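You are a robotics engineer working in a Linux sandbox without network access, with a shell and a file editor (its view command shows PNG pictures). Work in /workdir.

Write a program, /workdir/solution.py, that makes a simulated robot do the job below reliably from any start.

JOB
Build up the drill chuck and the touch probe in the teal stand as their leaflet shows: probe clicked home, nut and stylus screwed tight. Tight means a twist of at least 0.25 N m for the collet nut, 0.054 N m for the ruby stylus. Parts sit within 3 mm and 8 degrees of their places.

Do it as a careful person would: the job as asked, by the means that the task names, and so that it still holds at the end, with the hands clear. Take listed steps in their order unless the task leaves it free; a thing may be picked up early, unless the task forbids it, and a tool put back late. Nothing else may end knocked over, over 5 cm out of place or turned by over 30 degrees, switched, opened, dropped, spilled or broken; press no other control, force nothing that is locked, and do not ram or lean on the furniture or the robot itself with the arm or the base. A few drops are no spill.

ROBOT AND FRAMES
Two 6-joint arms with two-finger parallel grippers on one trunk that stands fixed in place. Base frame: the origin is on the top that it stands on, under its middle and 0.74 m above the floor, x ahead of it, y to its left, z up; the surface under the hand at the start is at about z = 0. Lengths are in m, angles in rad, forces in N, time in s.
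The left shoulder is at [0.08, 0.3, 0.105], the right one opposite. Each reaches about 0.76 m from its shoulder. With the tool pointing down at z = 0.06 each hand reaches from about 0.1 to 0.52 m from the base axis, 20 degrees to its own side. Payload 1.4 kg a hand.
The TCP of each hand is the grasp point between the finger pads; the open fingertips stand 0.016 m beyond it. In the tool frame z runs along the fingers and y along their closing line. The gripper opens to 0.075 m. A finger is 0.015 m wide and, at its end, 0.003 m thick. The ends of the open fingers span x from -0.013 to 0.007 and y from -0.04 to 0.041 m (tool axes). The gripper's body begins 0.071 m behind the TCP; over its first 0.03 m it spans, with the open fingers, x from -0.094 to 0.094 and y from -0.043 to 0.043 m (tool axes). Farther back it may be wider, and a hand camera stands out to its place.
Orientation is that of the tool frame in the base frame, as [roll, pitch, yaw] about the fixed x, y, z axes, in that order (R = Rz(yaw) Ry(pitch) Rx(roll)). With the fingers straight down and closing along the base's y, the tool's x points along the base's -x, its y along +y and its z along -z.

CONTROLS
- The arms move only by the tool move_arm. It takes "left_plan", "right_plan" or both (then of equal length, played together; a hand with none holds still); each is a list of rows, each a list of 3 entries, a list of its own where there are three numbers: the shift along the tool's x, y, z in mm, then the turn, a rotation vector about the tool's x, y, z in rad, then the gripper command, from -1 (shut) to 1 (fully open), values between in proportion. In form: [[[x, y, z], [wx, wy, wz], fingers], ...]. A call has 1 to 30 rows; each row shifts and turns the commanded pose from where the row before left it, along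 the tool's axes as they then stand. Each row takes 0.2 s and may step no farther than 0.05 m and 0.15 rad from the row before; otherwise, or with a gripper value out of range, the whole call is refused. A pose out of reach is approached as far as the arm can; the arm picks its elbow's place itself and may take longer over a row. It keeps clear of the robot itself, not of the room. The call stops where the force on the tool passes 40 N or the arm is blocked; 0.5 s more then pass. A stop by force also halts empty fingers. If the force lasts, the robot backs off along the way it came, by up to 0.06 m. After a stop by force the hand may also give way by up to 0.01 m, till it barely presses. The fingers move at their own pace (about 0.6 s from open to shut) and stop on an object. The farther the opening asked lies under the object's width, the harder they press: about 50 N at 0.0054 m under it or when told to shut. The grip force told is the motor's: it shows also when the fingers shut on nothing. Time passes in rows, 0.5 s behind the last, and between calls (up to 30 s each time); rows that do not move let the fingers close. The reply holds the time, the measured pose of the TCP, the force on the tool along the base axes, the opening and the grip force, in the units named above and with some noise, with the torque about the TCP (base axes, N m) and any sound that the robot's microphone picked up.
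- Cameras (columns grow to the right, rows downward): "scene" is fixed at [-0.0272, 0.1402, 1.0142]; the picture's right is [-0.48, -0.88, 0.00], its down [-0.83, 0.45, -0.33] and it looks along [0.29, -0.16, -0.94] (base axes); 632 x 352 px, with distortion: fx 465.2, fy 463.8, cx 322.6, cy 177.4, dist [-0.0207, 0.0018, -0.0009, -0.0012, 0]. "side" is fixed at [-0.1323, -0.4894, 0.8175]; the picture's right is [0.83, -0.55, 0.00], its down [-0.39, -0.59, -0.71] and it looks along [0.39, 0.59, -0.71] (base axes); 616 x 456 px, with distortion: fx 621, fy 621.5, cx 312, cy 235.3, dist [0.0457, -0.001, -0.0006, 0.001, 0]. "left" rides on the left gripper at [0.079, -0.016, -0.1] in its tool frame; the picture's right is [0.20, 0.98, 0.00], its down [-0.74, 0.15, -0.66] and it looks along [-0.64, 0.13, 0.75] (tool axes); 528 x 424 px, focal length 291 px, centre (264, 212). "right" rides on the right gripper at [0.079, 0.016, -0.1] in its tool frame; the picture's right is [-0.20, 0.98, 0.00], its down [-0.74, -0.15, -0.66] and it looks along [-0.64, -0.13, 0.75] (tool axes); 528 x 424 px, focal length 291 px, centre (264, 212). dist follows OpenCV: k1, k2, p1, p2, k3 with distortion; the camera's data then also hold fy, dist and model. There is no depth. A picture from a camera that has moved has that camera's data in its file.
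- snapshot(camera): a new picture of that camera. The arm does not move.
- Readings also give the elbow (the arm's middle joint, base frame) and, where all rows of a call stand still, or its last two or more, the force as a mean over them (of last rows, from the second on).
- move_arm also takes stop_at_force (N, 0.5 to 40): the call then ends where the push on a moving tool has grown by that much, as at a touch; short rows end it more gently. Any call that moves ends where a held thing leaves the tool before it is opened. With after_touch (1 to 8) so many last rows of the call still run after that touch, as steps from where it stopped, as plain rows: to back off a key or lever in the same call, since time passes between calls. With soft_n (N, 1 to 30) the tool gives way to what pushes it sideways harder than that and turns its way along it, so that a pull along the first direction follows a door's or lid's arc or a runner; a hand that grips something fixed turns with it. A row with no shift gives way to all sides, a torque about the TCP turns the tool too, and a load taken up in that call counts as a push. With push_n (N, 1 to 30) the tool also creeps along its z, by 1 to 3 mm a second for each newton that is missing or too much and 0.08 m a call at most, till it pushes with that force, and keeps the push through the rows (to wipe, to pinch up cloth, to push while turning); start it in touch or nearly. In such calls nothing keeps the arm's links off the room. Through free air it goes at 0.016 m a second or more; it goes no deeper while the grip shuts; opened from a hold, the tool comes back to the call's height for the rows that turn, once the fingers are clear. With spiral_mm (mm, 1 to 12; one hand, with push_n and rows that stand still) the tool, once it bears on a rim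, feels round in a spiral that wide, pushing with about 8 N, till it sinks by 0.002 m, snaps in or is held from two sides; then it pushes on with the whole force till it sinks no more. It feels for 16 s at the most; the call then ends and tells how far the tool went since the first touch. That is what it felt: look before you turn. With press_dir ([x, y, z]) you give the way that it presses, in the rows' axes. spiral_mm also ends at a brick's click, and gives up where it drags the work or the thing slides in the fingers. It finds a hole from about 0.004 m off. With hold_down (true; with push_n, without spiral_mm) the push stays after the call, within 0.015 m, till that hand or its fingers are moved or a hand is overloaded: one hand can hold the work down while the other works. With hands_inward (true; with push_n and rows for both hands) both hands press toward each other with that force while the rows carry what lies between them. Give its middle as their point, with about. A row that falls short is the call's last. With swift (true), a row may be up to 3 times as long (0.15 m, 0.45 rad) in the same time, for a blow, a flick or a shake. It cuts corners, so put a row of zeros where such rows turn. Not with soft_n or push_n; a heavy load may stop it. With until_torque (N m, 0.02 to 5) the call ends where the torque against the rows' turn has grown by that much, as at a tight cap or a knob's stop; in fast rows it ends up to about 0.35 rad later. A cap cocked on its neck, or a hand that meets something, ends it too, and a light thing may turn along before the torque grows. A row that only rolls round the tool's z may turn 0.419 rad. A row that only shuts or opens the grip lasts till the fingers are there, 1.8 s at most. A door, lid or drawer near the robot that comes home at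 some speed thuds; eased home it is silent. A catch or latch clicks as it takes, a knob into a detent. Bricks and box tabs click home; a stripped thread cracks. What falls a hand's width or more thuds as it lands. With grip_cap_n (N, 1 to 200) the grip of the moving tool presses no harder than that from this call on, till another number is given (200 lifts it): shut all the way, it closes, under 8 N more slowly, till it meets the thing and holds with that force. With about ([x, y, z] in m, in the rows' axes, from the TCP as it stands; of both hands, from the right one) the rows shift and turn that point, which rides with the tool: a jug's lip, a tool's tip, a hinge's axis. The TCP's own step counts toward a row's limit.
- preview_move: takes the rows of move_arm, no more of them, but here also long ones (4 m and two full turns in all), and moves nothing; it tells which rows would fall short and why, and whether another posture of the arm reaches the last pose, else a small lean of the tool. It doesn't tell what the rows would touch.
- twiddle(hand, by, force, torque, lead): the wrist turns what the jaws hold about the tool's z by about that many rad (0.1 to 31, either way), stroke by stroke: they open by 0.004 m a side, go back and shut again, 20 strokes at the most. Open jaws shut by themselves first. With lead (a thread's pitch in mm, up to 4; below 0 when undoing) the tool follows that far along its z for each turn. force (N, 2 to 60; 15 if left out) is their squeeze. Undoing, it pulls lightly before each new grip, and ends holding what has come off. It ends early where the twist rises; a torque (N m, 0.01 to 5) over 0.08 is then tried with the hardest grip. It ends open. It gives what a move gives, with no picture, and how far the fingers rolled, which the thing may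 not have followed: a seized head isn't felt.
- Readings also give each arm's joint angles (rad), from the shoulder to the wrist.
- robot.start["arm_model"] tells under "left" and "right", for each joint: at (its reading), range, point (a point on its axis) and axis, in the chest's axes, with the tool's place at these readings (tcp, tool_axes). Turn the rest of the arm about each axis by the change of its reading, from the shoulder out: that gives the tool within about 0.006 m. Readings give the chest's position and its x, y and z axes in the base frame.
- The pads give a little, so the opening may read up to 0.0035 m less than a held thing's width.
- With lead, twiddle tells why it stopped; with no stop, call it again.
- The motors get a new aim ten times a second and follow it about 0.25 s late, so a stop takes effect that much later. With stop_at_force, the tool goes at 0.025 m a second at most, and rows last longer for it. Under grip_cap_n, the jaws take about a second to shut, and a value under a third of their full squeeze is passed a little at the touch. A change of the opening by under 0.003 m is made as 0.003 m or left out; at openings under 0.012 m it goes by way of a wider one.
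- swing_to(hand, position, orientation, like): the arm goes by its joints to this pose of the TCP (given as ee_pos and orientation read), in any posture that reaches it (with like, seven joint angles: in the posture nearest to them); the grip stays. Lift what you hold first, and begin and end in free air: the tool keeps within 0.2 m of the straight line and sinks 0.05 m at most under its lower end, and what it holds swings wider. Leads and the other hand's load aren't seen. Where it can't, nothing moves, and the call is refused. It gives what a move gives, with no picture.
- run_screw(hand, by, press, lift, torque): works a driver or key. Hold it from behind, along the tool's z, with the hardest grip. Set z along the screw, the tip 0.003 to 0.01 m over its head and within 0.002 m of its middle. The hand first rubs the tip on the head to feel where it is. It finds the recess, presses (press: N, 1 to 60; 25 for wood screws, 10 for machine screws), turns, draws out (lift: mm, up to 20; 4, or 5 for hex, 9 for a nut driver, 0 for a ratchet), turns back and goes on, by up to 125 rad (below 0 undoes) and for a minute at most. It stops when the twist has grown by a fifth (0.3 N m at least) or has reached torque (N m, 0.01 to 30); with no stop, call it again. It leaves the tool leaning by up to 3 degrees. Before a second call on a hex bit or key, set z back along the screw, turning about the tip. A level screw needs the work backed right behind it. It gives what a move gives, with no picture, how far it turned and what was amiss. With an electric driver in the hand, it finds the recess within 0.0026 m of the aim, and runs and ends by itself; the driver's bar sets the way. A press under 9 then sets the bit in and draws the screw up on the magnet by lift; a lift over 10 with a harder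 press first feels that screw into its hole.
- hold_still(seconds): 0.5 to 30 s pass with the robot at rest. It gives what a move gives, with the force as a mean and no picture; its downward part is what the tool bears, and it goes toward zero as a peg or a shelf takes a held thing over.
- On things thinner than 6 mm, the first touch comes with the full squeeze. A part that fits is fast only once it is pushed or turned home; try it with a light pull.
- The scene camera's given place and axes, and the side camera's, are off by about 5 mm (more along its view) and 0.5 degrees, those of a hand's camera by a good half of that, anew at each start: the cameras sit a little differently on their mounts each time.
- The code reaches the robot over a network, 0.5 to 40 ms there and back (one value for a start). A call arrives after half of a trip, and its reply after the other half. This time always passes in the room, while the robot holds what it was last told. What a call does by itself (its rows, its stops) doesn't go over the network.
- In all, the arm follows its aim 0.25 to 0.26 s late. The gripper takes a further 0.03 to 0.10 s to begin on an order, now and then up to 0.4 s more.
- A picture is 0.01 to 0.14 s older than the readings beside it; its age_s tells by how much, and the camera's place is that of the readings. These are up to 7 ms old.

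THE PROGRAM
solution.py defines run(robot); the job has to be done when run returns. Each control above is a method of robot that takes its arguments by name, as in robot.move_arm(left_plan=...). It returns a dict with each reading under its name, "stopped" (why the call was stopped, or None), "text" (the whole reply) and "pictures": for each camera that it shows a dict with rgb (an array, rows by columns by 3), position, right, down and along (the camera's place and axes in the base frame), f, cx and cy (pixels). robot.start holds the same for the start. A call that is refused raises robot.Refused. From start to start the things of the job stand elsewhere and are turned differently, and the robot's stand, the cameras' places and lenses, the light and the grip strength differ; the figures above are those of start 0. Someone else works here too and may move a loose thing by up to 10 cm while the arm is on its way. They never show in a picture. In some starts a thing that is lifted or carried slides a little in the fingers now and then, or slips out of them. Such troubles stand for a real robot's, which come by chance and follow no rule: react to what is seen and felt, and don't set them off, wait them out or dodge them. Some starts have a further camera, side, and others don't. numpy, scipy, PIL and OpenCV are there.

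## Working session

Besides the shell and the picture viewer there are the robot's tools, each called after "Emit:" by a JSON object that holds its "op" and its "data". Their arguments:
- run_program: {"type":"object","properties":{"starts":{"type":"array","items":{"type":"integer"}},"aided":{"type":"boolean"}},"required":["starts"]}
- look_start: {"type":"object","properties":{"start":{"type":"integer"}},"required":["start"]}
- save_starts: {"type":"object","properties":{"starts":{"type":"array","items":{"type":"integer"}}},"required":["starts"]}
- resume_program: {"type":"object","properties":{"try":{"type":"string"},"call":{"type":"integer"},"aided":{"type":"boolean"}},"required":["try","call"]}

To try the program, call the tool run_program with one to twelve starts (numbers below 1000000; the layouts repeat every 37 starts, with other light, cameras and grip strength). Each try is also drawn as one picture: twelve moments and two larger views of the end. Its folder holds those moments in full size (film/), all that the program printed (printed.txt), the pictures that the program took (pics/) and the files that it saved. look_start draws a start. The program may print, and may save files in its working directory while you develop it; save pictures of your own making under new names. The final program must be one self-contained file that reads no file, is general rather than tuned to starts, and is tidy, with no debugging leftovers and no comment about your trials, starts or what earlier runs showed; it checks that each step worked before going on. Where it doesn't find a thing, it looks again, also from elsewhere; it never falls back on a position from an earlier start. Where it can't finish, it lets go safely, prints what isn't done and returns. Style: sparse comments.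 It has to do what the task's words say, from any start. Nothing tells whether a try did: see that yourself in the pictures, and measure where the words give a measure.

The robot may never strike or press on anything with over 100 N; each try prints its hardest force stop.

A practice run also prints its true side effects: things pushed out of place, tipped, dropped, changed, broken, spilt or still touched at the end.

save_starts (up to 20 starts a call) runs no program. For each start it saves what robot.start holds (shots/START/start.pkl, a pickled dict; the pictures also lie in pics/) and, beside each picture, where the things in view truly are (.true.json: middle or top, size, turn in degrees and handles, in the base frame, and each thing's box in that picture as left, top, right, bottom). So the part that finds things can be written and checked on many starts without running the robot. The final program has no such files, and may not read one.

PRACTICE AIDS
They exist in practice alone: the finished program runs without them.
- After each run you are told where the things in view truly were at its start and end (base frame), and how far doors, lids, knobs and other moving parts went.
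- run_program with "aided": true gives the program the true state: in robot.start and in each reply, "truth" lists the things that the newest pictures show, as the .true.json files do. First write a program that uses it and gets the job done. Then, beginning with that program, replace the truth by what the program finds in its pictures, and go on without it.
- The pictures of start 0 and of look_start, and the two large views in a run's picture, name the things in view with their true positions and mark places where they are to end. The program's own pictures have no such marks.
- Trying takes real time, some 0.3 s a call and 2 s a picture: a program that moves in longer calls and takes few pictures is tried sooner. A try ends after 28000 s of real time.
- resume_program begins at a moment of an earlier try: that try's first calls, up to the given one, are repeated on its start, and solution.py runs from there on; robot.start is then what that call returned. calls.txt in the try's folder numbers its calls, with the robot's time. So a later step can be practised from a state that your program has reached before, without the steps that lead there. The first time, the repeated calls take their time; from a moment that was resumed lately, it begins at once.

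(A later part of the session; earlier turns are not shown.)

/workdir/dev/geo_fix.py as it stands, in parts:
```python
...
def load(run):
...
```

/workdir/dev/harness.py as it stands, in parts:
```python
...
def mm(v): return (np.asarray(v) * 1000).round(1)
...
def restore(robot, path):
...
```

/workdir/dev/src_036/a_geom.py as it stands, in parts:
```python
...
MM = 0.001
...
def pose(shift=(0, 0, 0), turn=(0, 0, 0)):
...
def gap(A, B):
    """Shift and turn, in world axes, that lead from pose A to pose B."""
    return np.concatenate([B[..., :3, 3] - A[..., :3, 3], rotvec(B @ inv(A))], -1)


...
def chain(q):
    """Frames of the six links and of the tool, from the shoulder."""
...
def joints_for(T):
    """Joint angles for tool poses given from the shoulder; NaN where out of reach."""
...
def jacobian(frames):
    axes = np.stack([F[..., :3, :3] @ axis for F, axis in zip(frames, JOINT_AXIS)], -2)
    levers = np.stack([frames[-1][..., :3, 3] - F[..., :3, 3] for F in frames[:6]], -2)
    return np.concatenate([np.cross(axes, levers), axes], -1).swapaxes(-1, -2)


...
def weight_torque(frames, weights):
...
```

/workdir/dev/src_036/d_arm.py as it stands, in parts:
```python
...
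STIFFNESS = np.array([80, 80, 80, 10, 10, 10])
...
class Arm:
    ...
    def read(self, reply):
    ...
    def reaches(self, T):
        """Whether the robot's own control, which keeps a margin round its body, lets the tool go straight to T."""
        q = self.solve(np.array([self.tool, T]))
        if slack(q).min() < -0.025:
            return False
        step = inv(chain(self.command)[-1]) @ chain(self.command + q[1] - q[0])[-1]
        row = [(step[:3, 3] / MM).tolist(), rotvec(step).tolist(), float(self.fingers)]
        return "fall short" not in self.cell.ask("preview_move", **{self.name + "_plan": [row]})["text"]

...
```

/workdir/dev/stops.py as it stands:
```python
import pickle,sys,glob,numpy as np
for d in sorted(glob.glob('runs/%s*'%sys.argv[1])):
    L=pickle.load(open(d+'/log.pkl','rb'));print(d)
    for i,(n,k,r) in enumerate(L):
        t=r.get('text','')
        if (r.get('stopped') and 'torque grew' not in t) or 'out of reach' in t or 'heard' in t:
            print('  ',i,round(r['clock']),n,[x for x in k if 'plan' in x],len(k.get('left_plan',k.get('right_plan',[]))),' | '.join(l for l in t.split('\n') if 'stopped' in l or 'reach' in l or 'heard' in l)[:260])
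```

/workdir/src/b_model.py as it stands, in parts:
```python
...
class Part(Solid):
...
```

```bash
cd /workdir && grep -v '   fit\|leaflet\|   low' runs/037_start12/dev.txt | sed -n '/DROP shank/,$p' | cut -c1-200 | tail -32; python - <<'E'
import pickle,numpy as np
L=pickle.load(open('/workdir/runs/037_start12/log.pkl','rb'))
for i in range(len(L)-4,len(L)):
    n,k,r=L[i]
    print(i,n,{a:(b if 'plan' not in a else b[-1]) for a,b in k.items()},r.get('left_joint angles'),r.get('right_joint angles'),r.get('stopped'),r['text'][:150])
E
tail -5 runs/037_start12/calls.txt
```

```text
    keys 102.0 -1.6 0.1
    keys 128.0 -1.4 0.12
    keys 148.0 -1.5 0.14
    keys 173.0 -0.4 0.06
    keys 199.0 -0.3 0.16
    keys 225.0 -0.7 0.12
    keys 250.0 -0.8 0.12
    keys 276.0 -0.6 0.15
    keys 296.0 -0.6 0.19
  standing 1 [(np.float64(0.73), np.float64(88.1)), (np.float64(0.73), np.float64(88.3))] [ -0.4 -46.2  88.1] [-3.1  7.6]
    shank true [ -1.  -46.5  73. ] 0 144.0 mine-true (array([ 0.6,  0.1, -1.1]), 0)
TROUBLE shank 628.4 the shank isn't home
 search shank [-0.0004 -0.0462  0.0881]
    shank true [ -1.  -46.5  73. ] 0 144.0 mine-true (array([ 0.1,  1. , -0.2]), 0)
    probe true [ 145.  -175.5   20. ] 90 -90.0 mine-true (array([ 1. , -0.1, -1. ]), 91)
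    nut true [  20.  -159.5   32. ] 0 -93.0 mine-true (array([-0.1, -0.3, -0.3]), 0)
    collet true [-77.  -59.5  16. ] 0 163.0 mine-true (array([-0.1,  0.2, -0.1]), 0)
    drill true [ -58.  -210.5   52. ] 0 -90.0 mine-true (array([-0. , -0.3,  0.6]), 0)
    stylus true [   4.  -210.5   47. ] 0 -90.0 mine-true (array([ 0.4, -0.5,  0.2]), 0)
  standing 0 [(0.0, np.float64(80.0)), (0.0, np.float64(90.0))] [  0.  -47.2  80. ] [0. 0.]
    shank true [ -1.  -46.5  73. ] 0 144.0 mine-true (array([ 1. , -0.7, -9.2]), 0)
  travel stopped left out of reach
  standing 1 [(np.float64(0.63), np.float64(88.6)), (np.float64(0.66), np.float64(89.0))] [ -0.6 -46.6  89. ] [-9.9 13.9]
    shank true [ -1.  -46.5  73. ] 0 144.0 mine-true (array([ 0.5, -0.3, -0.2]), 1)
TROUBLE shank 694.1 row 1 steps farther than a row can; nothing moved
 search shank [-0.0006 -0.0466  0.089 ]
  travel stopped left out of reach
TROUBLE shank 713.8 row 1 steps farther than a row can; nothing moved
 search shank None
  travel stopped left out of reach
TROUBLE shank 752.6 row 1 steps farther than a row can; nothing moved
END 754.0 417 839
414 move_arm {'left_plan': [[-3.4, -1.3, -6.3], [0.005995563608962079, -0.02496805588542397, 0.057636428235851196], 0.3333333333333335]} [-0.162, -0.805, 0.0, 1.438, 0.969, 1.36, 0.422] [0.586, -0.173, 0.0, 2.066, 0.887, 0.59, -1.45] None clock: 713.8
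left_ee_pos: [0.2239, 0.2739, 0.4739]
left_orientation: [-1.642, 1.141, -1.684]
left_contact_force: [0.3, 0.0, 0.1]
left_wrist_torque: [0
415 move_arm {'left_plan': [[-4.0, 6.3, 1.7], [-0.004189713150215414, -0.03827661832371555, 0.05337453041458142], 0.3333333333333335]} [-0.456, -0.559, 0.0, 1.033, -0.208, 0.12, -0.522] [0.586, -0.173, 0.0, 2.068, 0.885, 0.59, -1.45] None clock: 751.1
left_ee_pos: [0.1376, 0.1571, 0.6755]
left_orientation: [1.452, -0.248, 0.517]
left_contact_force: [-0.6, 0.0, 3.6]
left_wrist_torque: [-
416 move_arm {'left_plan': [[-8.2, -1.9, 3.0], [0.02011333825714742, 0.02776042317141182, 0.045234017995084246], 0.3333333333333335]} [-0.349, -0.426, 0.0, 0.956, -0.73, 0.094, -0.274] [0.586, -0.173, 0.0, 2.068, 0.885, 0.59, -1.45] None clock: 752.6
left_ee_pos: [0.1208, 0.1472, 0.695]
left_orientation: [1.468, -0.471, 0.377]
left_contact_force: [-0.5, 0.1, -3.6]
left_wrist_torque: [-
417 move_arm {'left_plan': [[-3.7, 5.7, 0.9], [0.008451496323870981, -0.015976313872543113, -0.0013031432256946592], 0.3333333333333335]} [-0.349, -0.415, 0.0, 0.941, -0.738, 0.094, -0.251] [0.586, -0.173, 0.0, 2.068, 0.885, 0.59, -1.45] None clock: 754.0
left_ee_pos: [0.1209, 0.1471, 0.6958]
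left_orientation: [1.468, -0.462, 0.375]
left_contact_force: [0.3, 0.4, -2.0]
left_wrist_torque: [-
413 694.1 s snapshot
414 713.8 s move_arm
415 751.1 s move_arm
416 752.6 s move_arm
417 754.0 s move_arm
```

```bash
cd /workdir && python dev/stops.py 037 | grep -A14 start12 | cut -c1-250; grep -v '   fit\|leaflet\|   low' runs/037_start12/dev.txt | sed -n '/DROP shank/,$p' | cut -c1-200 | head -34;  python - <<'E'
exec(open('/workdir/dev/lib.py').read())
L=pickle.load(open('/workdir/runs/037_start12/log.pkl','rb'))
cell,ex=restore(None,'/workdir/runs/037_start12/before_shank.pkl');a=cell.arms[0]
for i in range(395,len(L)):
    n,k,r=L[i]
    if 'left_ee_pos' in r:
        a.read(r);print(i,n,{x:len(y) for x,y in k.items() if 'plan' in x},a.q.round(2),r['text'].splitlines()[-1][:10])
E
```

```text
runs/037_start12
   409 667 move_arm ['left_plan'] 30 left hand out of reach, approached as far as the arm can: row 19 (row 19: the arm can't take that pose from this posture; short by 0.02 m and 0.052 rad)
   414 714 move_arm ['left_plan'] 30 left hand out of reach, approached as far as the arm can: row 1 (row 1: the arm can't take that pose from this posture; short by 0.003 m and 0.052 rad)
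   416 753 move_arm ['left_plan'] 23 left hand out of reach, approached as far as the arm can: row 5 (row 5: the arm can't take that pose from this posture; short by 0.017 m and 0.052 rad)
   417 754 move_arm ['left_plan'] 20 left hand out of reach, approached as far as the arm can: row 1 (row 1: the arm can't take that pose from this posture; short by 0.01 m and 0.122 rad)
runs/037_start15
   72 182 move_arm ['right_plan'] 4 stopped in row 1 (right hand): the held thing left the tool; the commanded pose is now the measured one
   777 1322 move_arm ['left_plan'] 1 heard: thud
   1212 2033 move_arm ['left_plan'] 3 heard: snap
runs/037_start17
   172 334 move_arm ['right_plan'] 1 stopped in row 1 (right hand): the arm was blocked; the commanded pose is now the measured one
   178 340 move_arm ['right_plan'] 1 stopped in row 1 (right hand): the arm was blocked; the commanded pose is now the measured one
   182 344 move_arm ['right_plan'] 1 stopped in row 1 (right hand): the arm was blocked; the commanded pose is now the measured one
   189 350 move_arm ['right_plan'] 1 stopped in row 1 (right hand): the arm was blocked; the commanded pose is now the measured one
   190 352 move_arm ['right_plan'] 3 stopped in row 3 (right hand): the arm was blocked; the commanded pose is now the measured one
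DROP shank [-96.9  39.5  45.4] 260
TROUBLE shank 428.0 the shank slipped out of the fingers
 search shank [-0.0933  0.0408  0.0616]
    shank true [-76.   77.5  23. ] 90 168.0 mine-true (array([-0.4,  1.1, -0.1]), 90)
    probe true [ 145.  -175.5   20. ] 90 -90.0 mine-true (array([ 1. , -0.1, -1. ]), 91)
    nut true [  20.  -159.5   32. ] 0 -93.0 mine-true (array([-0.1, -0.3, -0.3]), 0)
    collet true [-77.  -59.5  16. ] 0 163.0 mine-true (array([-0.1,  0.2, -0.1]), 0)
    drill true [ -58.  -210.5   52. ] 0 -90.0 mine-true (array([-0. , -0.3,  0.6]), 0)
    stylus true [   4.  -210.5   47. ] 0 -90.0 mine-true (array([ 0.4, -0.5,  0.2]), 0)
  take shank right at 10.0 lean -45.0 room 3.8 True 0.73 [ 0.  -0.5 -0.2 -2.4  0.6 -7.7]
  at tcp [-82.6  48.2  23.6] miss [-0.5 -0.4 -0.3 -3.2  2.3  0.5] lag [-6.3  0.6 -3.3  4.8  6.9  5.5] [ 1.8 -0.3  0.2] F [-0.9 -5.9  0. ] open 58.3
  shut tcp [-82.9  48.2  23.7] miss [-0.3 -0.4 -0.4 -1.4  1.2 -2.6] lag [-3.4  0.6 -1.4  1.   4.   3.4] [ 1.  -0.   0.1] F [ 0.1 -0.6  0.5] open 45.5
  hold shank False 0.84 [-0.1 -0.3 -0.2 -2.5  0.5  1.4]
  hold shank True 0.79 [ 0.1 -0.1  0.  -5.6 -3.3 -0.1]
  sight 3 0.77 [-0.2  0.7  0.3 20.9  1.2  0.4]
    shank true [  0.  -46.5 155. ] 1 75.0 mine-true (array([-0.1,  0.7,  0.5]), 1)
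  sight 2 0.73 [ 0.2 -0.2  0.2 -4.2  1.2  0. ]
    shank true [  0.  -48.5 145. ] 1 75.0 mine-true (array([0.4, 0.2, 0.8]), 0)
  hover tcp [ -0.3 -48.1 175. ] miss [ 0.7  0.1  0.2  0.7 -1.3 -4. ] lag [ 0.6  4.3 -6.   3.5 -4.3 -0.1] [ 0.6  0.3 -0.6] F [-5.8 -0.6 -5.1] open 45.5
  height 89.5
  standing 2 [(np.float64(0.67), np.float64(88.9)), (np.float64(0.68), np.float64(88.9))] [  0.4 -46.8  88.9] [1.5 5.8]
    shank true [  0.  -46.5  73. ] 0 75.0 mine-true (array([ 0.4, -0.4, -0.3]), 0)
  turner left lean 10.0 span 149.0
    keys 25.0 -0.9 0.08
    keys 51.0 -1.3 0.09
    keys 77.0 -1.7 0.03
    keys 102.0 -1.6 0.1
    keys 128.0 -1.4 0.12
    keys 148.0 -1.5 0.14
    keys 173.0 -0.4 0.06
    keys 199.0 -0.3 0.16
    keys 225.0 -0.7 0.12
    keys 250.0 -0.8 0.12
    keys 276.0 -0.6 0.15
396 move_arm {'left_plan': 22} [-1.35  0.21 -0.18 -0.24  0.44  1.86] chest axes
397 hold_still {} [-1.35  0.21 -0.18 -0.24  0.44  1.86] chest axes
399 move_arm {'left_plan': 24} [ 0.7  -0.59  0.09 -0.3  -0.   -0.  ] chest axes
400 move_arm {'right_plan': 30} [ 0.7  -0.59  0.09 -0.29 -0.    0.  ] chest axes
401 hold_still {} [ 0.7  -0.59  0.09 -0.29 -0.    0.  ] chest axes
403 move_arm {'right_plan': 30} [ 0.7  -0.59  0.09 -0.29 -0.    0.  ] chest axes
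405 hold_still {} [ 0.7  -0.59  0.09 -0.29 -0.    0.  ] chest axes
407 hold_still {} [ 0.7  -0.59  0.09 -0.29 -0.    0.  ] chest axes
409 move_arm {'left_plan': 30} [-2.97 -0.47 -0.08  2.1   0.19 -2.76] chest axes
410 move_arm {'right_plan': 30} [-2.92 -0.47 -0.08  2.1   0.23 -2.76] chest axes
411 move_arm {'right_plan': 8} [-2.92 -0.47 -0.08  2.1   0.23 -2.76] chest axes
412 hold_still {} [-2.92 -0.47 -0.08  2.1   0.23 -2.76] chest axes
414 move_arm {'left_plan': 30} [ 1.92 -0.47 -0.11  2.07 -1.18 -2.64] chest axes
415 move_arm {'left_plan': 30} [-2.69 -0.32 -0.49  3.68  1.45  2.61] chest axes
416 move_arm {'left_plan': 23} [-2.8  -0.36 -0.6  -2.02  1.48  2.84] chest axes
417 move_arm {'left_plan': 20} [-2.79 -0.36 -0.61 -1.97  1.48  2.88] chest axes
```

```bash
cd /workdir && grep -v '   fit\|leaflet' runs/037_start17/dev.txt | sed -n '/DROP chuck/,/===== shank/p' | grep -v 'true \[' | cut -c1-200 | head -40; python - <<'E'
exec(open('/workdir/dev/lib.py').read())
L=pickle.load(open('/workdir/runs/037_start17/log.pkl','rb'))
cell,ex=restore(None,'/workdir/runs/037_start17/before_shank.pkl');a=cell.arms[1]
for i in range(164,194):
    n,k,r=L[i]
    if 'left_ee_pos' in r:
        a.read(r);print(i,n,{x:(len(y),np.round(y[-1][0]+y[-1][1],2).tolist()) for x,y in k.items() if 'plan' in x},a.q.round(2),a.force,a.torque,mm(a.opening),(r['stopped'] or '')[-60:-40])
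E
```

```text
DROP chuck [-48.  -75.2 166. ] 77
TROUBLE chuck 173.8 the chuck slipped out of the fingers
 search chuck [-0.0449 -0.0846  0.2005]
  no way to take chuck right 10.0 65.0
  no way to take chuck right 37.0 58.0
  no way to take chuck right 37.0 65.0
  no way to take chuck right 37.0 72.0
  take chuck right at 10.0 lean -80.0 room 6.0 True 0.71 [ 0.4  0.4  0.9  0.1  1.6 -3.5]
  at tcp [-177.7 -175.2   26.8] miss [-0.7 -0.6 -0.4 -3.4  4.1  1.2] lag [-1.1 -2.5  3.   1.7 17.7  5.3] [-2.8 -1.4 -0.3] F [-1.3  0.7 -0.7] open 58.1
  shut tcp [-178.3 -175.    26.9] miss [-0.1 -0.7 -0.5 -6.4 -4.4 -3.7] lag [ 6.3  0.2  0.7  5.7  8.3 -6. ] [-2.9 -1.4 -0.4] F [-1.   1.1 -0.2] open 45.6
  hold chuck True 0.63 [-0.7 -0.2  0.2  0.4  5.1  2.1]
  put down [-199.8 -210.9   23. ] [-1.   -0.05  0.02] 17.2
  hold chuck True 0.62 [-0.1 -0.1 -0.1 -0.   0.8 -0.2]
     low [-1.5 -1.3 37.4] [-998.4  -53.5] 0.1 [ 1.1  0.  -2.1]
     low [-0.4  0.1 25.3] [-998.8  -45.5] 0 [-0.5 -1.1 -3.7]
     low [ 0.4 -0.4 16.3] [-998.8  -45.6] 0 [ 0.6  0.1 -1.4]
     low [ 0.8  0.  12.4] [-998.8  -46.1] 0 [ 0.  -2.6 -5.1]
     low [ 0.6  1.3 10. ] [-999.2  -37.2] 0.4 [-0.2  0.6 -3.6]
     low [ 0.8 -0.7  6.5] [-999.   -40.5] 0 [-0.7  2.4 -3. ]
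     low [ 0.5 -0.1  6.3] [-998.5  -50.3] 2.6 [-1.1  0.3 -0.4]
     low [ 0.2 -0.4  6. ] [-998.7  -51.1] 5.2 [3.  0.1 5.2]
  take chuck right at 10.0 lean 58.0 room 5.2 False 0.74 [ 1.  -0.5 -0.4 -0.4  7.4  1.3]
  at tcp [-208.  -212.7   28.5] miss [ 0.2  0.2  0.  -1.2  0.6 -3.4] lag [ 0.3 -1.6 -0.5  1.6  5.2  5.8] [-0.5 -0.4 -0. ] F [ 0.4 -0.1  0.2] open 57.6
  shut tcp [-208.2 -212.6   28.6] miss [ 0.4  0.1 -0.1 -1.2  0.6 -3.5] lag [ 0.  -2.2  0.6  0.9  5.1  6.1] [-0.3 -0.5 -0.1] F [0.9 0.3 0.4] open 45.6
  hold chuck False 0.62 [-0.3  0.4  0.1  0.2 -4.1  0.1]
  hold chuck True 0.61 [-0.1 -0.1 -0.1 -0.4  1.8  0. ]
  sight 3 0.68 [ 0.3  0.4 -0.4  4.9  3.  -0. ]
  sight 2 0.4 [ 0.5 -0.3 -0.5 14.1 -3.7  0. ]
  hover tcp [ -5.   38.5 161.2] miss [ 1.1  5.   9.5 34.6 -5.5 -6.9] lag [0. 0. 0. 0. 0. 0.] [0. 0. 0.] F [ 0.1 -0.6 -3. ] open 45.4
     low [ 1.3  0.8 60.3] [-6.2  2.6] 0 [-1.1 -1.  -2.4]
     low [ 2.2  4.5 59.6] [-10.4 -19.1] 5.4 [-0.4 -1.1 -0.3]
  height 145.6
  wiggled [  0.1  -0.7 145.8] [-1.3 -2.1 -0.2]
  hold chuck True 0.67 [   1.1    0.9    1.2  104.  -107.8    4.1]
  sight 3 0.67 [-0.1  0.3  0.4  4.   1.8  0.6]
  sight 2 0.67 [ 0.  -0.3 -0.3  0.5 -6.7  0. ]
  hover tcp [ -2.7  42.9 169.3] miss [-1.2  0.8  1.1  3.8  1.8  5.3] lag [ 1.1 22.3 13.7 52.8 20.5  0.2] [ -6.2  -8.  -24.3] F [-1.9 -4.4 -7.7] open 45.6
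     low [ -4.8 -10.9  51. ] [30.7 72.5] 0 [-1.3 -1.5 -5.8]
     low [ 5.7 11.3 60.3] [-30.5 -71.3] 20.1 [ 0.4 -1.4  0.2]
  height 146.3
164 hold_still {} [ 1.32  0.05  0.25 -1.4  -0.44 -0.23] [-0.7 -1.5 -5.4] [ 0.05 -0.01  0.  ] 45.6 
166 move_arm {'left_plan': (26, [-1.9, -3.6, 7.0, 0.04, -0.02, 0.03])} [ 1.32  0.05  0.25 -1.4  -0.44 -0.23] [-0.7 -1.1 -5.4] [0.01 0.02 0.01] 45.6 
167 hold_still {} [ 1.32  0.05  0.25 -1.4  -0.44 -0.23] [-1.6 -0.9 -4.7] [0.   0.   0.01] 45.6 
169 move_arm {'left_plan': (30, [2.9, -2.1, 1.6, 0.0, 0.0, -0.06])} [ 1.32  0.05  0.25 -1.4  -0.44 -0.23] [ 0.1 -1.2 -4.9] [ 0.01 -0.01  0.05] 45.6 
170 hold_still {} [ 1.32  0.05  0.25 -1.4  -0.44 -0.23] [ 0.  -1.2 -4.8] [0.04 0.02 0.01] 45.6 
172 move_arm {'right_plan': (1, [7.2, -2.1, 1.1, 0.01, 0.01, -0.02])} [ 1.32  0.07  0.28 -1.35 -0.43 -0.24] [-0.2 -0.9 -2.4] [-0.04  0.08  0.  ] 45.6  arm was blocked; th
173 move_arm {'right_plan': (3, [-11.3, 0.9, -1.0, -0.0, -0.04, 0.01])} [ 1.32  0.04  0.27 -1.47 -0.47 -0.21] [-0.6 -2.8 -6.4] [0.07 0.03 0.07] 45.6 
174 move_arm {'right_plan': (2, [10.6, -1.0, 0.7, 0.0, 0.04, -0.01])} [ 1.32  0.04  0.26 -1.41 -0.46 -0.22] [-1.2 -1.8 -5.3] [ 0.06 -0.03 -0.01] 45.6 
175 move_arm {'right_plan': (1, [6.4, 0.2, 2.4, -0.0, 0.01, -0.0])} [ 1.32  0.05  0.26 -1.41 -0.45 -0.22] [-0.5 -4.5 -6.1] [0.01 0.   0.01] 45.6 
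176 move_arm {'right_plan': (1, [2.0, -0.7, 0.5, -0.0, 0.0, -0.0])} [ 1.32  0.05  0.26 -1.41 -0.45 -0.22] [-0.2 -0.4 -4.3] [ 0.05 -0.01 -0.04] 45.6 
177 move_arm {'right_plan': (1, [1.1, -0.6, 0.2, 0.0, 0.0, -0.0])} [ 1.32  0.05  0.27 -1.41 -0.45 -0.22] [-0.6 -1.7 -4. ] [ 0.01  0.01 -0.07] 45.6 
178 move_arm {'right_plan': (1, [3.0, 0.0, 0.9, -0.0, 0.0, -0.0])} [ 1.32  0.07  0.3  -1.38 -0.43 -0.22] [ 1.   0.9 -2.1] [ 0.14 -0.02  0.  ] 45.6  arm was blocked; th
179 move_arm {'right_plan': (3, [-13.8, 0.8, -1.4, 0.0, -0.04, 0.02])} [ 1.32  0.03  0.28 -1.48 -0.46 -0.2 ] [ 0.6  7.  -1.3] [-0.07  0.05 -0.07] 45.6 
180 move_arm {'right_plan': (2, [12.7, -0.5, 1.5, 0.0, 0.04, -0.01])} [ 1.32  0.04  0.28 -1.44 -0.45 -0.22] [-0.4 -3.9 -6.3] [ 0.08 -0.08  0.03] 45.6 
181 move_arm {'right_plan': (1, [6.0, 0.1, 1.0, 0.0, 0.02, -0.01])} [ 1.32  0.06  0.28 -1.42 -0.45 -0.23] [-1.4 -7.6 -7.3] [ 0.14 -0.03  0.1 ] 45.6 
182 move_arm {'right_plan': (1, [-2.2, 0.1, -1.4, -0.0, -0.01, -0.0])} [ 1.32  0.08  0.29 -1.35 -0.43 -0.23] [ 0.8  0.8 -3. ] [ 0.06 -0.01 -0.03] 45.6  arm was blocked; th
183 move_arm {'right_plan': (3, [-15.5, 0.8, -2.1, -0.0, -0.05, 0.02])} [ 1.32  0.04  0.27 -1.49 -0.47 -0.2 ] [ 0.9  2.1 -5.9] [ 0.09 -0.04  0.07] 45.6 
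184 move_arm {'right_plan': (2, [14.4, -1.6, 0.6, 0.0, 0.05, -0.02])} [ 1.32  0.04  0.27 -1.42 -0.46 -0.22] [-1.9 -3.9 -6.9] [ 0.08 -0.05 -0.04] 45.4 
185 move_arm {'right_plan': (1, [6.6, 1.6, 3.0, -0.01, 0.01, -0.01])} [ 1.32  0.05  0.29 -1.43 -0.45 -0.22] [-0.7 -3.2 -4.1] [-0.09 -0.03 -0.01] 45.6 
186 hold_still {} [ 1.32  0.05  0.29 -1.43 -0.45 -0.22] [-0.4 -1.4 -3.4] [-0.02  0.02  0.03] 45.4 
189 move_arm {'right_plan': (1, [0.1, -0.1, 1.0, -0.0, 0.0, 0.0])} [ 1.32  0.07  0.3  -1.37 -0.44 -0.23] [-0.3 -0.1 -2.3] [-0.07  0.08  0.02] 45.6  arm was blocked; th
190 move_arm {'right_plan': (3, [-15.2, 1.2, -1.1, -0.01, -0.05, 0.02])} [ 1.32  0.06  0.29 -1.41 -0.45 -0.21] [-0.6  0.5 -2. ] [ 0.08  0.03 -0.02] 45.4  arm was blocked; th
191 move_arm {'right_plan': (2, [-26.0, 2.0, -3.9, -0.01, -0.08, 0.04])} [ 1.32  0.03  0.27 -1.52 -0.46 -0.2 ] [-0.2 -1.7 -8.5] [0.03 0.   0.03] 45.4 
192 move_arm {'right_plan': (3, [12.1, -1.7, 0.8, 0.0, 0.04, -0.01])} [ 1.32  0.03  0.28 -1.43 -0.45 -0.23] [ 0.7  4.1 -1.5] [-0.02  0.01 -0.12] 45.6 
193 move_arm {'right_plan': (1, [8.6, 0.9, 3.8, 0.0, 0.02, -0.02])} [ 1.32  0.05  0.28 -1.42 -0.45 -0.22] [-0.7 -5.2 -6. ] [0.17 0.04 0.03] 45.4 
```

```bash
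cd /workdir && cat > dev/t19.py <<'E'
exec(open('/workdir/dev/lib.py').read())
def P(r,s): return pose(r[s+'_ee_pos'],Rotation.from_euler('xyz',r[s+'_orientation']).as_rotvec())
for run in sys.argv[1:]:
    L=pickle.load(open(f'/workdir/runs/{run}/log.pkl','rb'));C={s:P(L[0][2],s) for s in('left','right')};out=[]
    for i,(n,k,r) in enumerate(L):
        if n!='move_arm': continue
        s='left' if 'left_plan' in k else 'right'
        for row in k[s+'_plan']: C[s]=C[s]@pose(np.array(row[0])*MM,row[1])
        g=gap(P(r,s),C[s])
        if r['stopped'] or 'out of reach' in r['text']:
            print(run,i,s,mm(g),(r['stopped'] or '')[:70]);break
        out.append((round(norm(g[:3])*1000,1),round(norm(g[3:]),3),i))
    print(run,sorted(out)[-4:],sorted(out,key=lambda o:o[1])[-2:])
E
python dev/t19.py 037_start17 036_start16 036_start29 036_start6 036_start21 036_start2 036_start35 033_start9 033_start11 033_start14 033_start30 2>&1 | sed 's/np.float64//g'; python - <<'E'
import pickle
L=pickle.load(open('/workdir/runs/037_start17/log.pkl','rb'));print(L[172][2]['text'])
E
```

```text
037_start17 172 right [  9.7  16.2  56.6 179.8 -71.7 -22.1] stopped in row 1 (right hand): the arm was blocked; the commanded pose
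037_start17 [((39.2), (0.131), 72), ((39.5), (0.131), 73), ((39.6), (0.123), 163), ((40.9), (0.132), 162)] [((40.9), (0.132), 162), ((38.8), (0.134), 71)]
036_start16 38 right [-38.1  36.8  17.8 126.8 -95.6 231.7] 
036_start16 [((2.6), (0.016), 31), ((2.8), (0.015), 30), ((3.4), (0.01), 1), ((4.2), (0.013), 35)] [((2.8), (0.015), 30), ((2.6), (0.016), 31)]
036_start29 729 left [   1.2    1.    -4.7   20.9  -25.1 -947.9] stopped in row 17 (left hand): the torque grew by the amount asked; th
036_start29 [((39.3), (0.127), 191), ((39.3), (0.128), 185), ((39.4), (0.127), 190), ((39.5), (0.128), 186)] [((39.5), (0.128), 186), ((36.1), (0.13), 205)]
036_start6 583 left [   -0.1     1.2    -2.7    84.1   -32.3 -1128.2] stopped in row 15 (left hand): the torque grew by the amount asked; th
036_start6 [((28.5), (0.086), 273), ((28.7), (0.091), 227), ((31.5), (0.091), 228), ((32.0), (0.096), 229)] [((27.9), (0.092), 253), ((32.0), (0.096), 229)]
036_start21 614 left [    0.1     2.9    -1.6   -89.5    40.5 -1302.6] stopped in row 6 (left hand): the torque grew by the amount asked; the
036_start21 [((32.5), (0.119), 153), ((34.3), (0.129), 310), ((35.6), (0.135), 125), ((35.6), (0.138), 311)] [((35.6), (0.135), 125), ((35.6), (0.138), 311)]
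036_start2 608 left [   -2.      8.1    -4.3    35.     -3.9 -1203.3] stopped in row 10 (left hand): the torque grew by the amount asked; th
036_start2 [((35.7), (0.122), 132), ((35.7), (0.123), 131), ((35.9), (0.122), 130), ((35.9), (0.124), 133)] [((33.6), (0.128), 142), ((34.4), (0.128), 143)]
036_start35 300 left [  -4.     6.6  -10.1   27.9   32.6 -230.4] stopped in row 5 (left hand): the force on the tool passed its limit a
036_start35 [((40.3), (0.143), 109), ((40.7), (0.142), 94), ((41.2), (0.147), 110), ((41.7), (0.15), 111)] [((41.2), (0.147), 110), ((41.7), (0.15), 111)]
033_start9 565 left [    5.4     2.3    -4.1    13.2    -3.7 -1249.5] stopped in row 13 (left hand): the torque grew by the amount asked; th
033_start9 [((33.5), (0.113), 239), ((33.6), (0.111), 240), ((33.7), (0.108), 241), ((34.1), (0.115), 252)] [((32.9), (0.116), 232), ((29.9), (0.117), 113)]
033_start11 772 left [    2.1     4.3    -4.4    -9.1   -46.1 -1378.2] stopped in row 6 (left hand): the torque grew by the amount asked; the
033_start11 [((31.7), (0.113), 238), ((32.0), (0.112), 239), ((32.4), (0.11), 240), ((32.7), (0.108), 241)] [((30.3), (0.113), 219), ((31.7), (0.113), 238)]
033_start14 637 left [    1.      4.1    -3.3    12.9    31.2 -1448.6] stopped in row 6 (left hand): the torque grew by the amount asked; the
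033_start14 [((21.6), (0.083), 132), ((21.9), (0.087), 133), ((22.0), (0.091), 134), ((29.9), (0.104), 110)] [((21.3), (0.092), 148), ((29.9), (0.104), 110)]
033_start30 613 left [   -0.8     5.1    -3.7     9.    -47.7 -1321.5] stopped in row 7 (left hand): the torque grew by the amount asked; the
033_start30 [((29.6), (0.116), 105), ((29.7), (0.12), 90), ((29.7), (0.124), 92), ((30.3), (0.121), 91)] [((27.3), (0.124), 72), ((29.7), (0.124), 92)]
clock: 334.3
left_ee_pos: [0.1921, 0.1939, 0.1338]
left_orientation: [-2.512, -0.288, -2.573]
left_contact_force: [0.6, 0.1, -1.6]
left_wrist_torque: [-0.04, 0.01, -0.02]
left_opening: 0.0434
left_grasp_force: 0.0
left_joint angles: [-0.134, -0.504, 0.0, 2.363, 1.23, 0.888, 0.548]
left_elbow: [-0.0469, 0.286, 0.336]
right_ee_pos: [0.2334, 0.1305, 0.1856]
right_orientation: [-3.103, 1.07, -2.279]
right_contact_force: [-0.2, -0.9, -2.4]
right_wrist_torque: [-0.04, 0.08, 0.0]
right_opening: 0.0456
right_grasp_force: 53.2
right_joint angles: [1.319, 0.066, 0.0, 1.845, 0.216, 2.007, 0.236]
right_elbow: [0.0689, -0.2641, 0.368]
right joints allow a turn about the tool's z of: [1.745, -2.269]
chest position: [-0.0001, -0.0001, 0.105]
chest axes: [[1.0, 0.0, 0.0], [0.0, 1.0, 0.0], [0.0, 0.0, 1.0]]
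stops so far: 1
stopped in row 1 (right hand): the arm was blocked; the commanded pose is now the measured one
```

```bash
cd /workdir && python - <<'E'
exec(open('/workdir/dev/lib.py').read())
def P(r,s): return pose(r[s+'_ee_pos'],Rotation.from_euler('xyz',r[s+'_orientation']).as_rotvec())
p=Part('chuck')
def droop(q,at=np.array([0,0,.004])):
    f=chain(q);return norm((jacobian(f)@(weight_torque(f,[(6,p.mass,at)])/STIFFNESS))[:3])
for run,s,I in (('037_start17','right',(162,163,72)),('036_start29','left',(185,186,190)),('036_start35','left',(109,111)),('036_start6','left',(229,))):
    L=pickle.load(open(f'/workdir/runs/{run}/log.pkl','rb'))
    for i in I:
        s='left' if 'left_plan' in L[i][1] else 'right'
        q=joints_for(inv(pose([0.06,0.3*(1 if s=='left' else -1),.105]))@P(L[i][2],s));print(run,i,s,q.round(2),mm(droop(q)),len(L[i][1][s+'_plan']),mm(P(L[i][2],s)[:3,3]))
E
grep -h "take chuck\|take shank" runs/03[36]*/dev.txt | grep lean | awk '{print $7}' | sort -n | uniq -c | tr '\n' ';'
```

```text
037_start17 162 right [ 1.32  0.04  0.26 -1.4  -0.44 -0.23] 42.0 12 [235.6 137.1 212.8]
037_start17 163 right [ 1.32  0.05  0.25 -1.4  -0.44 -0.23] 42.0 1 [237.8 138.4 211.6]
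037_start17 72 left [-1.27 -0.46  1.17 -1.53 -0.11  1.04] 32.7 2 [91.8 12.8 48.5]
036_start29 185 right [ 1.01  0.11  0.16 -1.16  0.41  0.26] 35.7 1 [253.3 113.3 179.6]
036_start29 186 right [ 1.01  0.11  0.16 -1.16  0.41  0.27] 35.7 1 [254.3 112.6 180.1]
036_start29 190 right [ 1.01  0.11  0.16 -1.16  0.41  0.26] 35.7 1 [253.2 112.9 180.2]
036_start35 109 left [-1.   -1.03  1.03 -1.34  0.39  0.08] 38.7 1 [246.3 119.6 206.4]
036_start35 111 left [-1.   -1.03  1.03 -1.35  0.38  0.08] 38.9 1 [245.9 118.5 207.9]
036_start6 229 right [ 0.84  0.43  0.05 -1.14  0.46  0.26] 31.1 5 [333.1 101.2  79.7]
      6 -90.0;      1 -72.0;      1 -65.0;      1 -58.0;      2 -52.0;      3 -45.0;      2 45.0;     11 52.0;      5 58.0;      4 65.0;      4 72.0;      2 80.0;      4 90.0;      3 105.0;      1 120.0;      1 135.0;
```

```bash
cd /workdir && python - <<'E'
exec(open('/workdir/dev/lib.py').read())
L=pickle.load(open('/workdir/runs/037_start8/log.pkl','rb'))
for i,(n,k,r) in enumerate(L):
    if n=='preview_move' and i>270 and i<330 or i>270 and i<330 and 'out of reach' in r['text']: print(i,n,list(k),r['text'].splitlines()[-1][:220] if n!='preview_move' else r['text'][:260].replace('\n',' '))
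E
ls dev/body*; head -30 dev/body6.py
```

```text
290 preview_move ['right_plan'] right hand would fall short: row 1 (row 1: the arm would meet the robot's body; short by 0.019 m and 0.0 rad; no clear posture reaches the last pose from here)
296 preview_move ['left_plan'] left hand would fall short: row 1 (row 1: the arm would meet the robot's body; short by 0.016 m and 0.0 rad; no clear posture reaches the last pose from here; it does with the tool turned by [-0.14, 0.506, -0.017] rad about the base axes)
302 preview_move ['right_plan'] right hand would fall short: row 1 (row 1: the arm would meet the robot's body; short by 0.019 m and 0.0 rad; no clear posture reaches the last pose from here)
308 preview_move ['left_plan'] left hand would fall short: row 1 (row 1: the arm would meet the robot's body; short by 0.014 m and 0.0 rad; no clear posture reaches the last pose from here; it does with the tool turned by [-0.105, 0.506, 0.035] rad about the base axes)
311 preview_move ['left_plan'] left hand would fall short: row 1 (row 1: the arm would meet the robot's body; short by 0.01 m and 0.0 rad; no clear posture reaches the last pose from here; it does with the tool turned by [-0.314, 0.384, -0.192] rad about the base axes)
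314 preview_move ['left_plan'] left hand would fall short: row 1 (row 1: the arm would meet the robot's body; short by 0.012 m and 0.0 rad; no clear posture reaches the last pose from here; it does with the tool turned by [-0.209, 0.471, -0.105] rad about the base axes)
dev/body.py
dev/body2.py
dev/body3.py
dev/body4.py
dev/body5.py
dev/body6.py
exec(open('/workdir/dev/body5.py').read().split('def cap')[0])
from scipy.optimize import least_squares
def cap(b,x,y,z1): return np.linalg.norm(np.stack([b[...,0]-x,b[...,1]-y,np.maximum(b[...,2]-z1,0)],-1),axis=-1)-b[...,3]
def parts(p):
    s=p[5:].reshape(-1,4)
    b=np.array([moved_balls(t,s*[1,k,1,1]) for t,k in zip(T,side)]) if 0 else None
    c=carry(T,s[None,:,:3]*np.c_[0*side+1,side,0*side+1][:,None]);c[...,1]*=side[:,None]
    B=np.concatenate([c,np.broadcast_to(s[:,3:],c.shape[:2]+(1,))],-1)
    return np.array([cap(B,0,0,p[0]).min(1)-p[1],cap(B,p[4],.3,p[2]).min(1)-.05,cap(B,p[4],-.3,p[3]).min(1)-.05])
def res(p):
    d=parts(p).min(0);return np.where(K,d,np.minimum(d,0))
rng=np.random.default_rng(0)
for n in (1,2,3,4,6):
  best=None
  for t in range(25):
    s=np.c_[rng.uniform(-.08,.06,n),rng.normal(size=n)*.01,rng.uniform(-.15,0,n),np.full(n,.05)]
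    r=least_squares(res,np.r_[.08,.04,.1,.08,.06,s.ravel()],loss='soft_l1',f_scale=.003,max_nfev=80)
    if best is None or r.cost<best.cost: best=r
  print(n,mm(np.abs(best.fun).sum()/K.sum()),mm(np.abs(best.fun).max()),mm(best.x[:5]),mm(best.x[5:].reshape(-1,4)).tolist())
```

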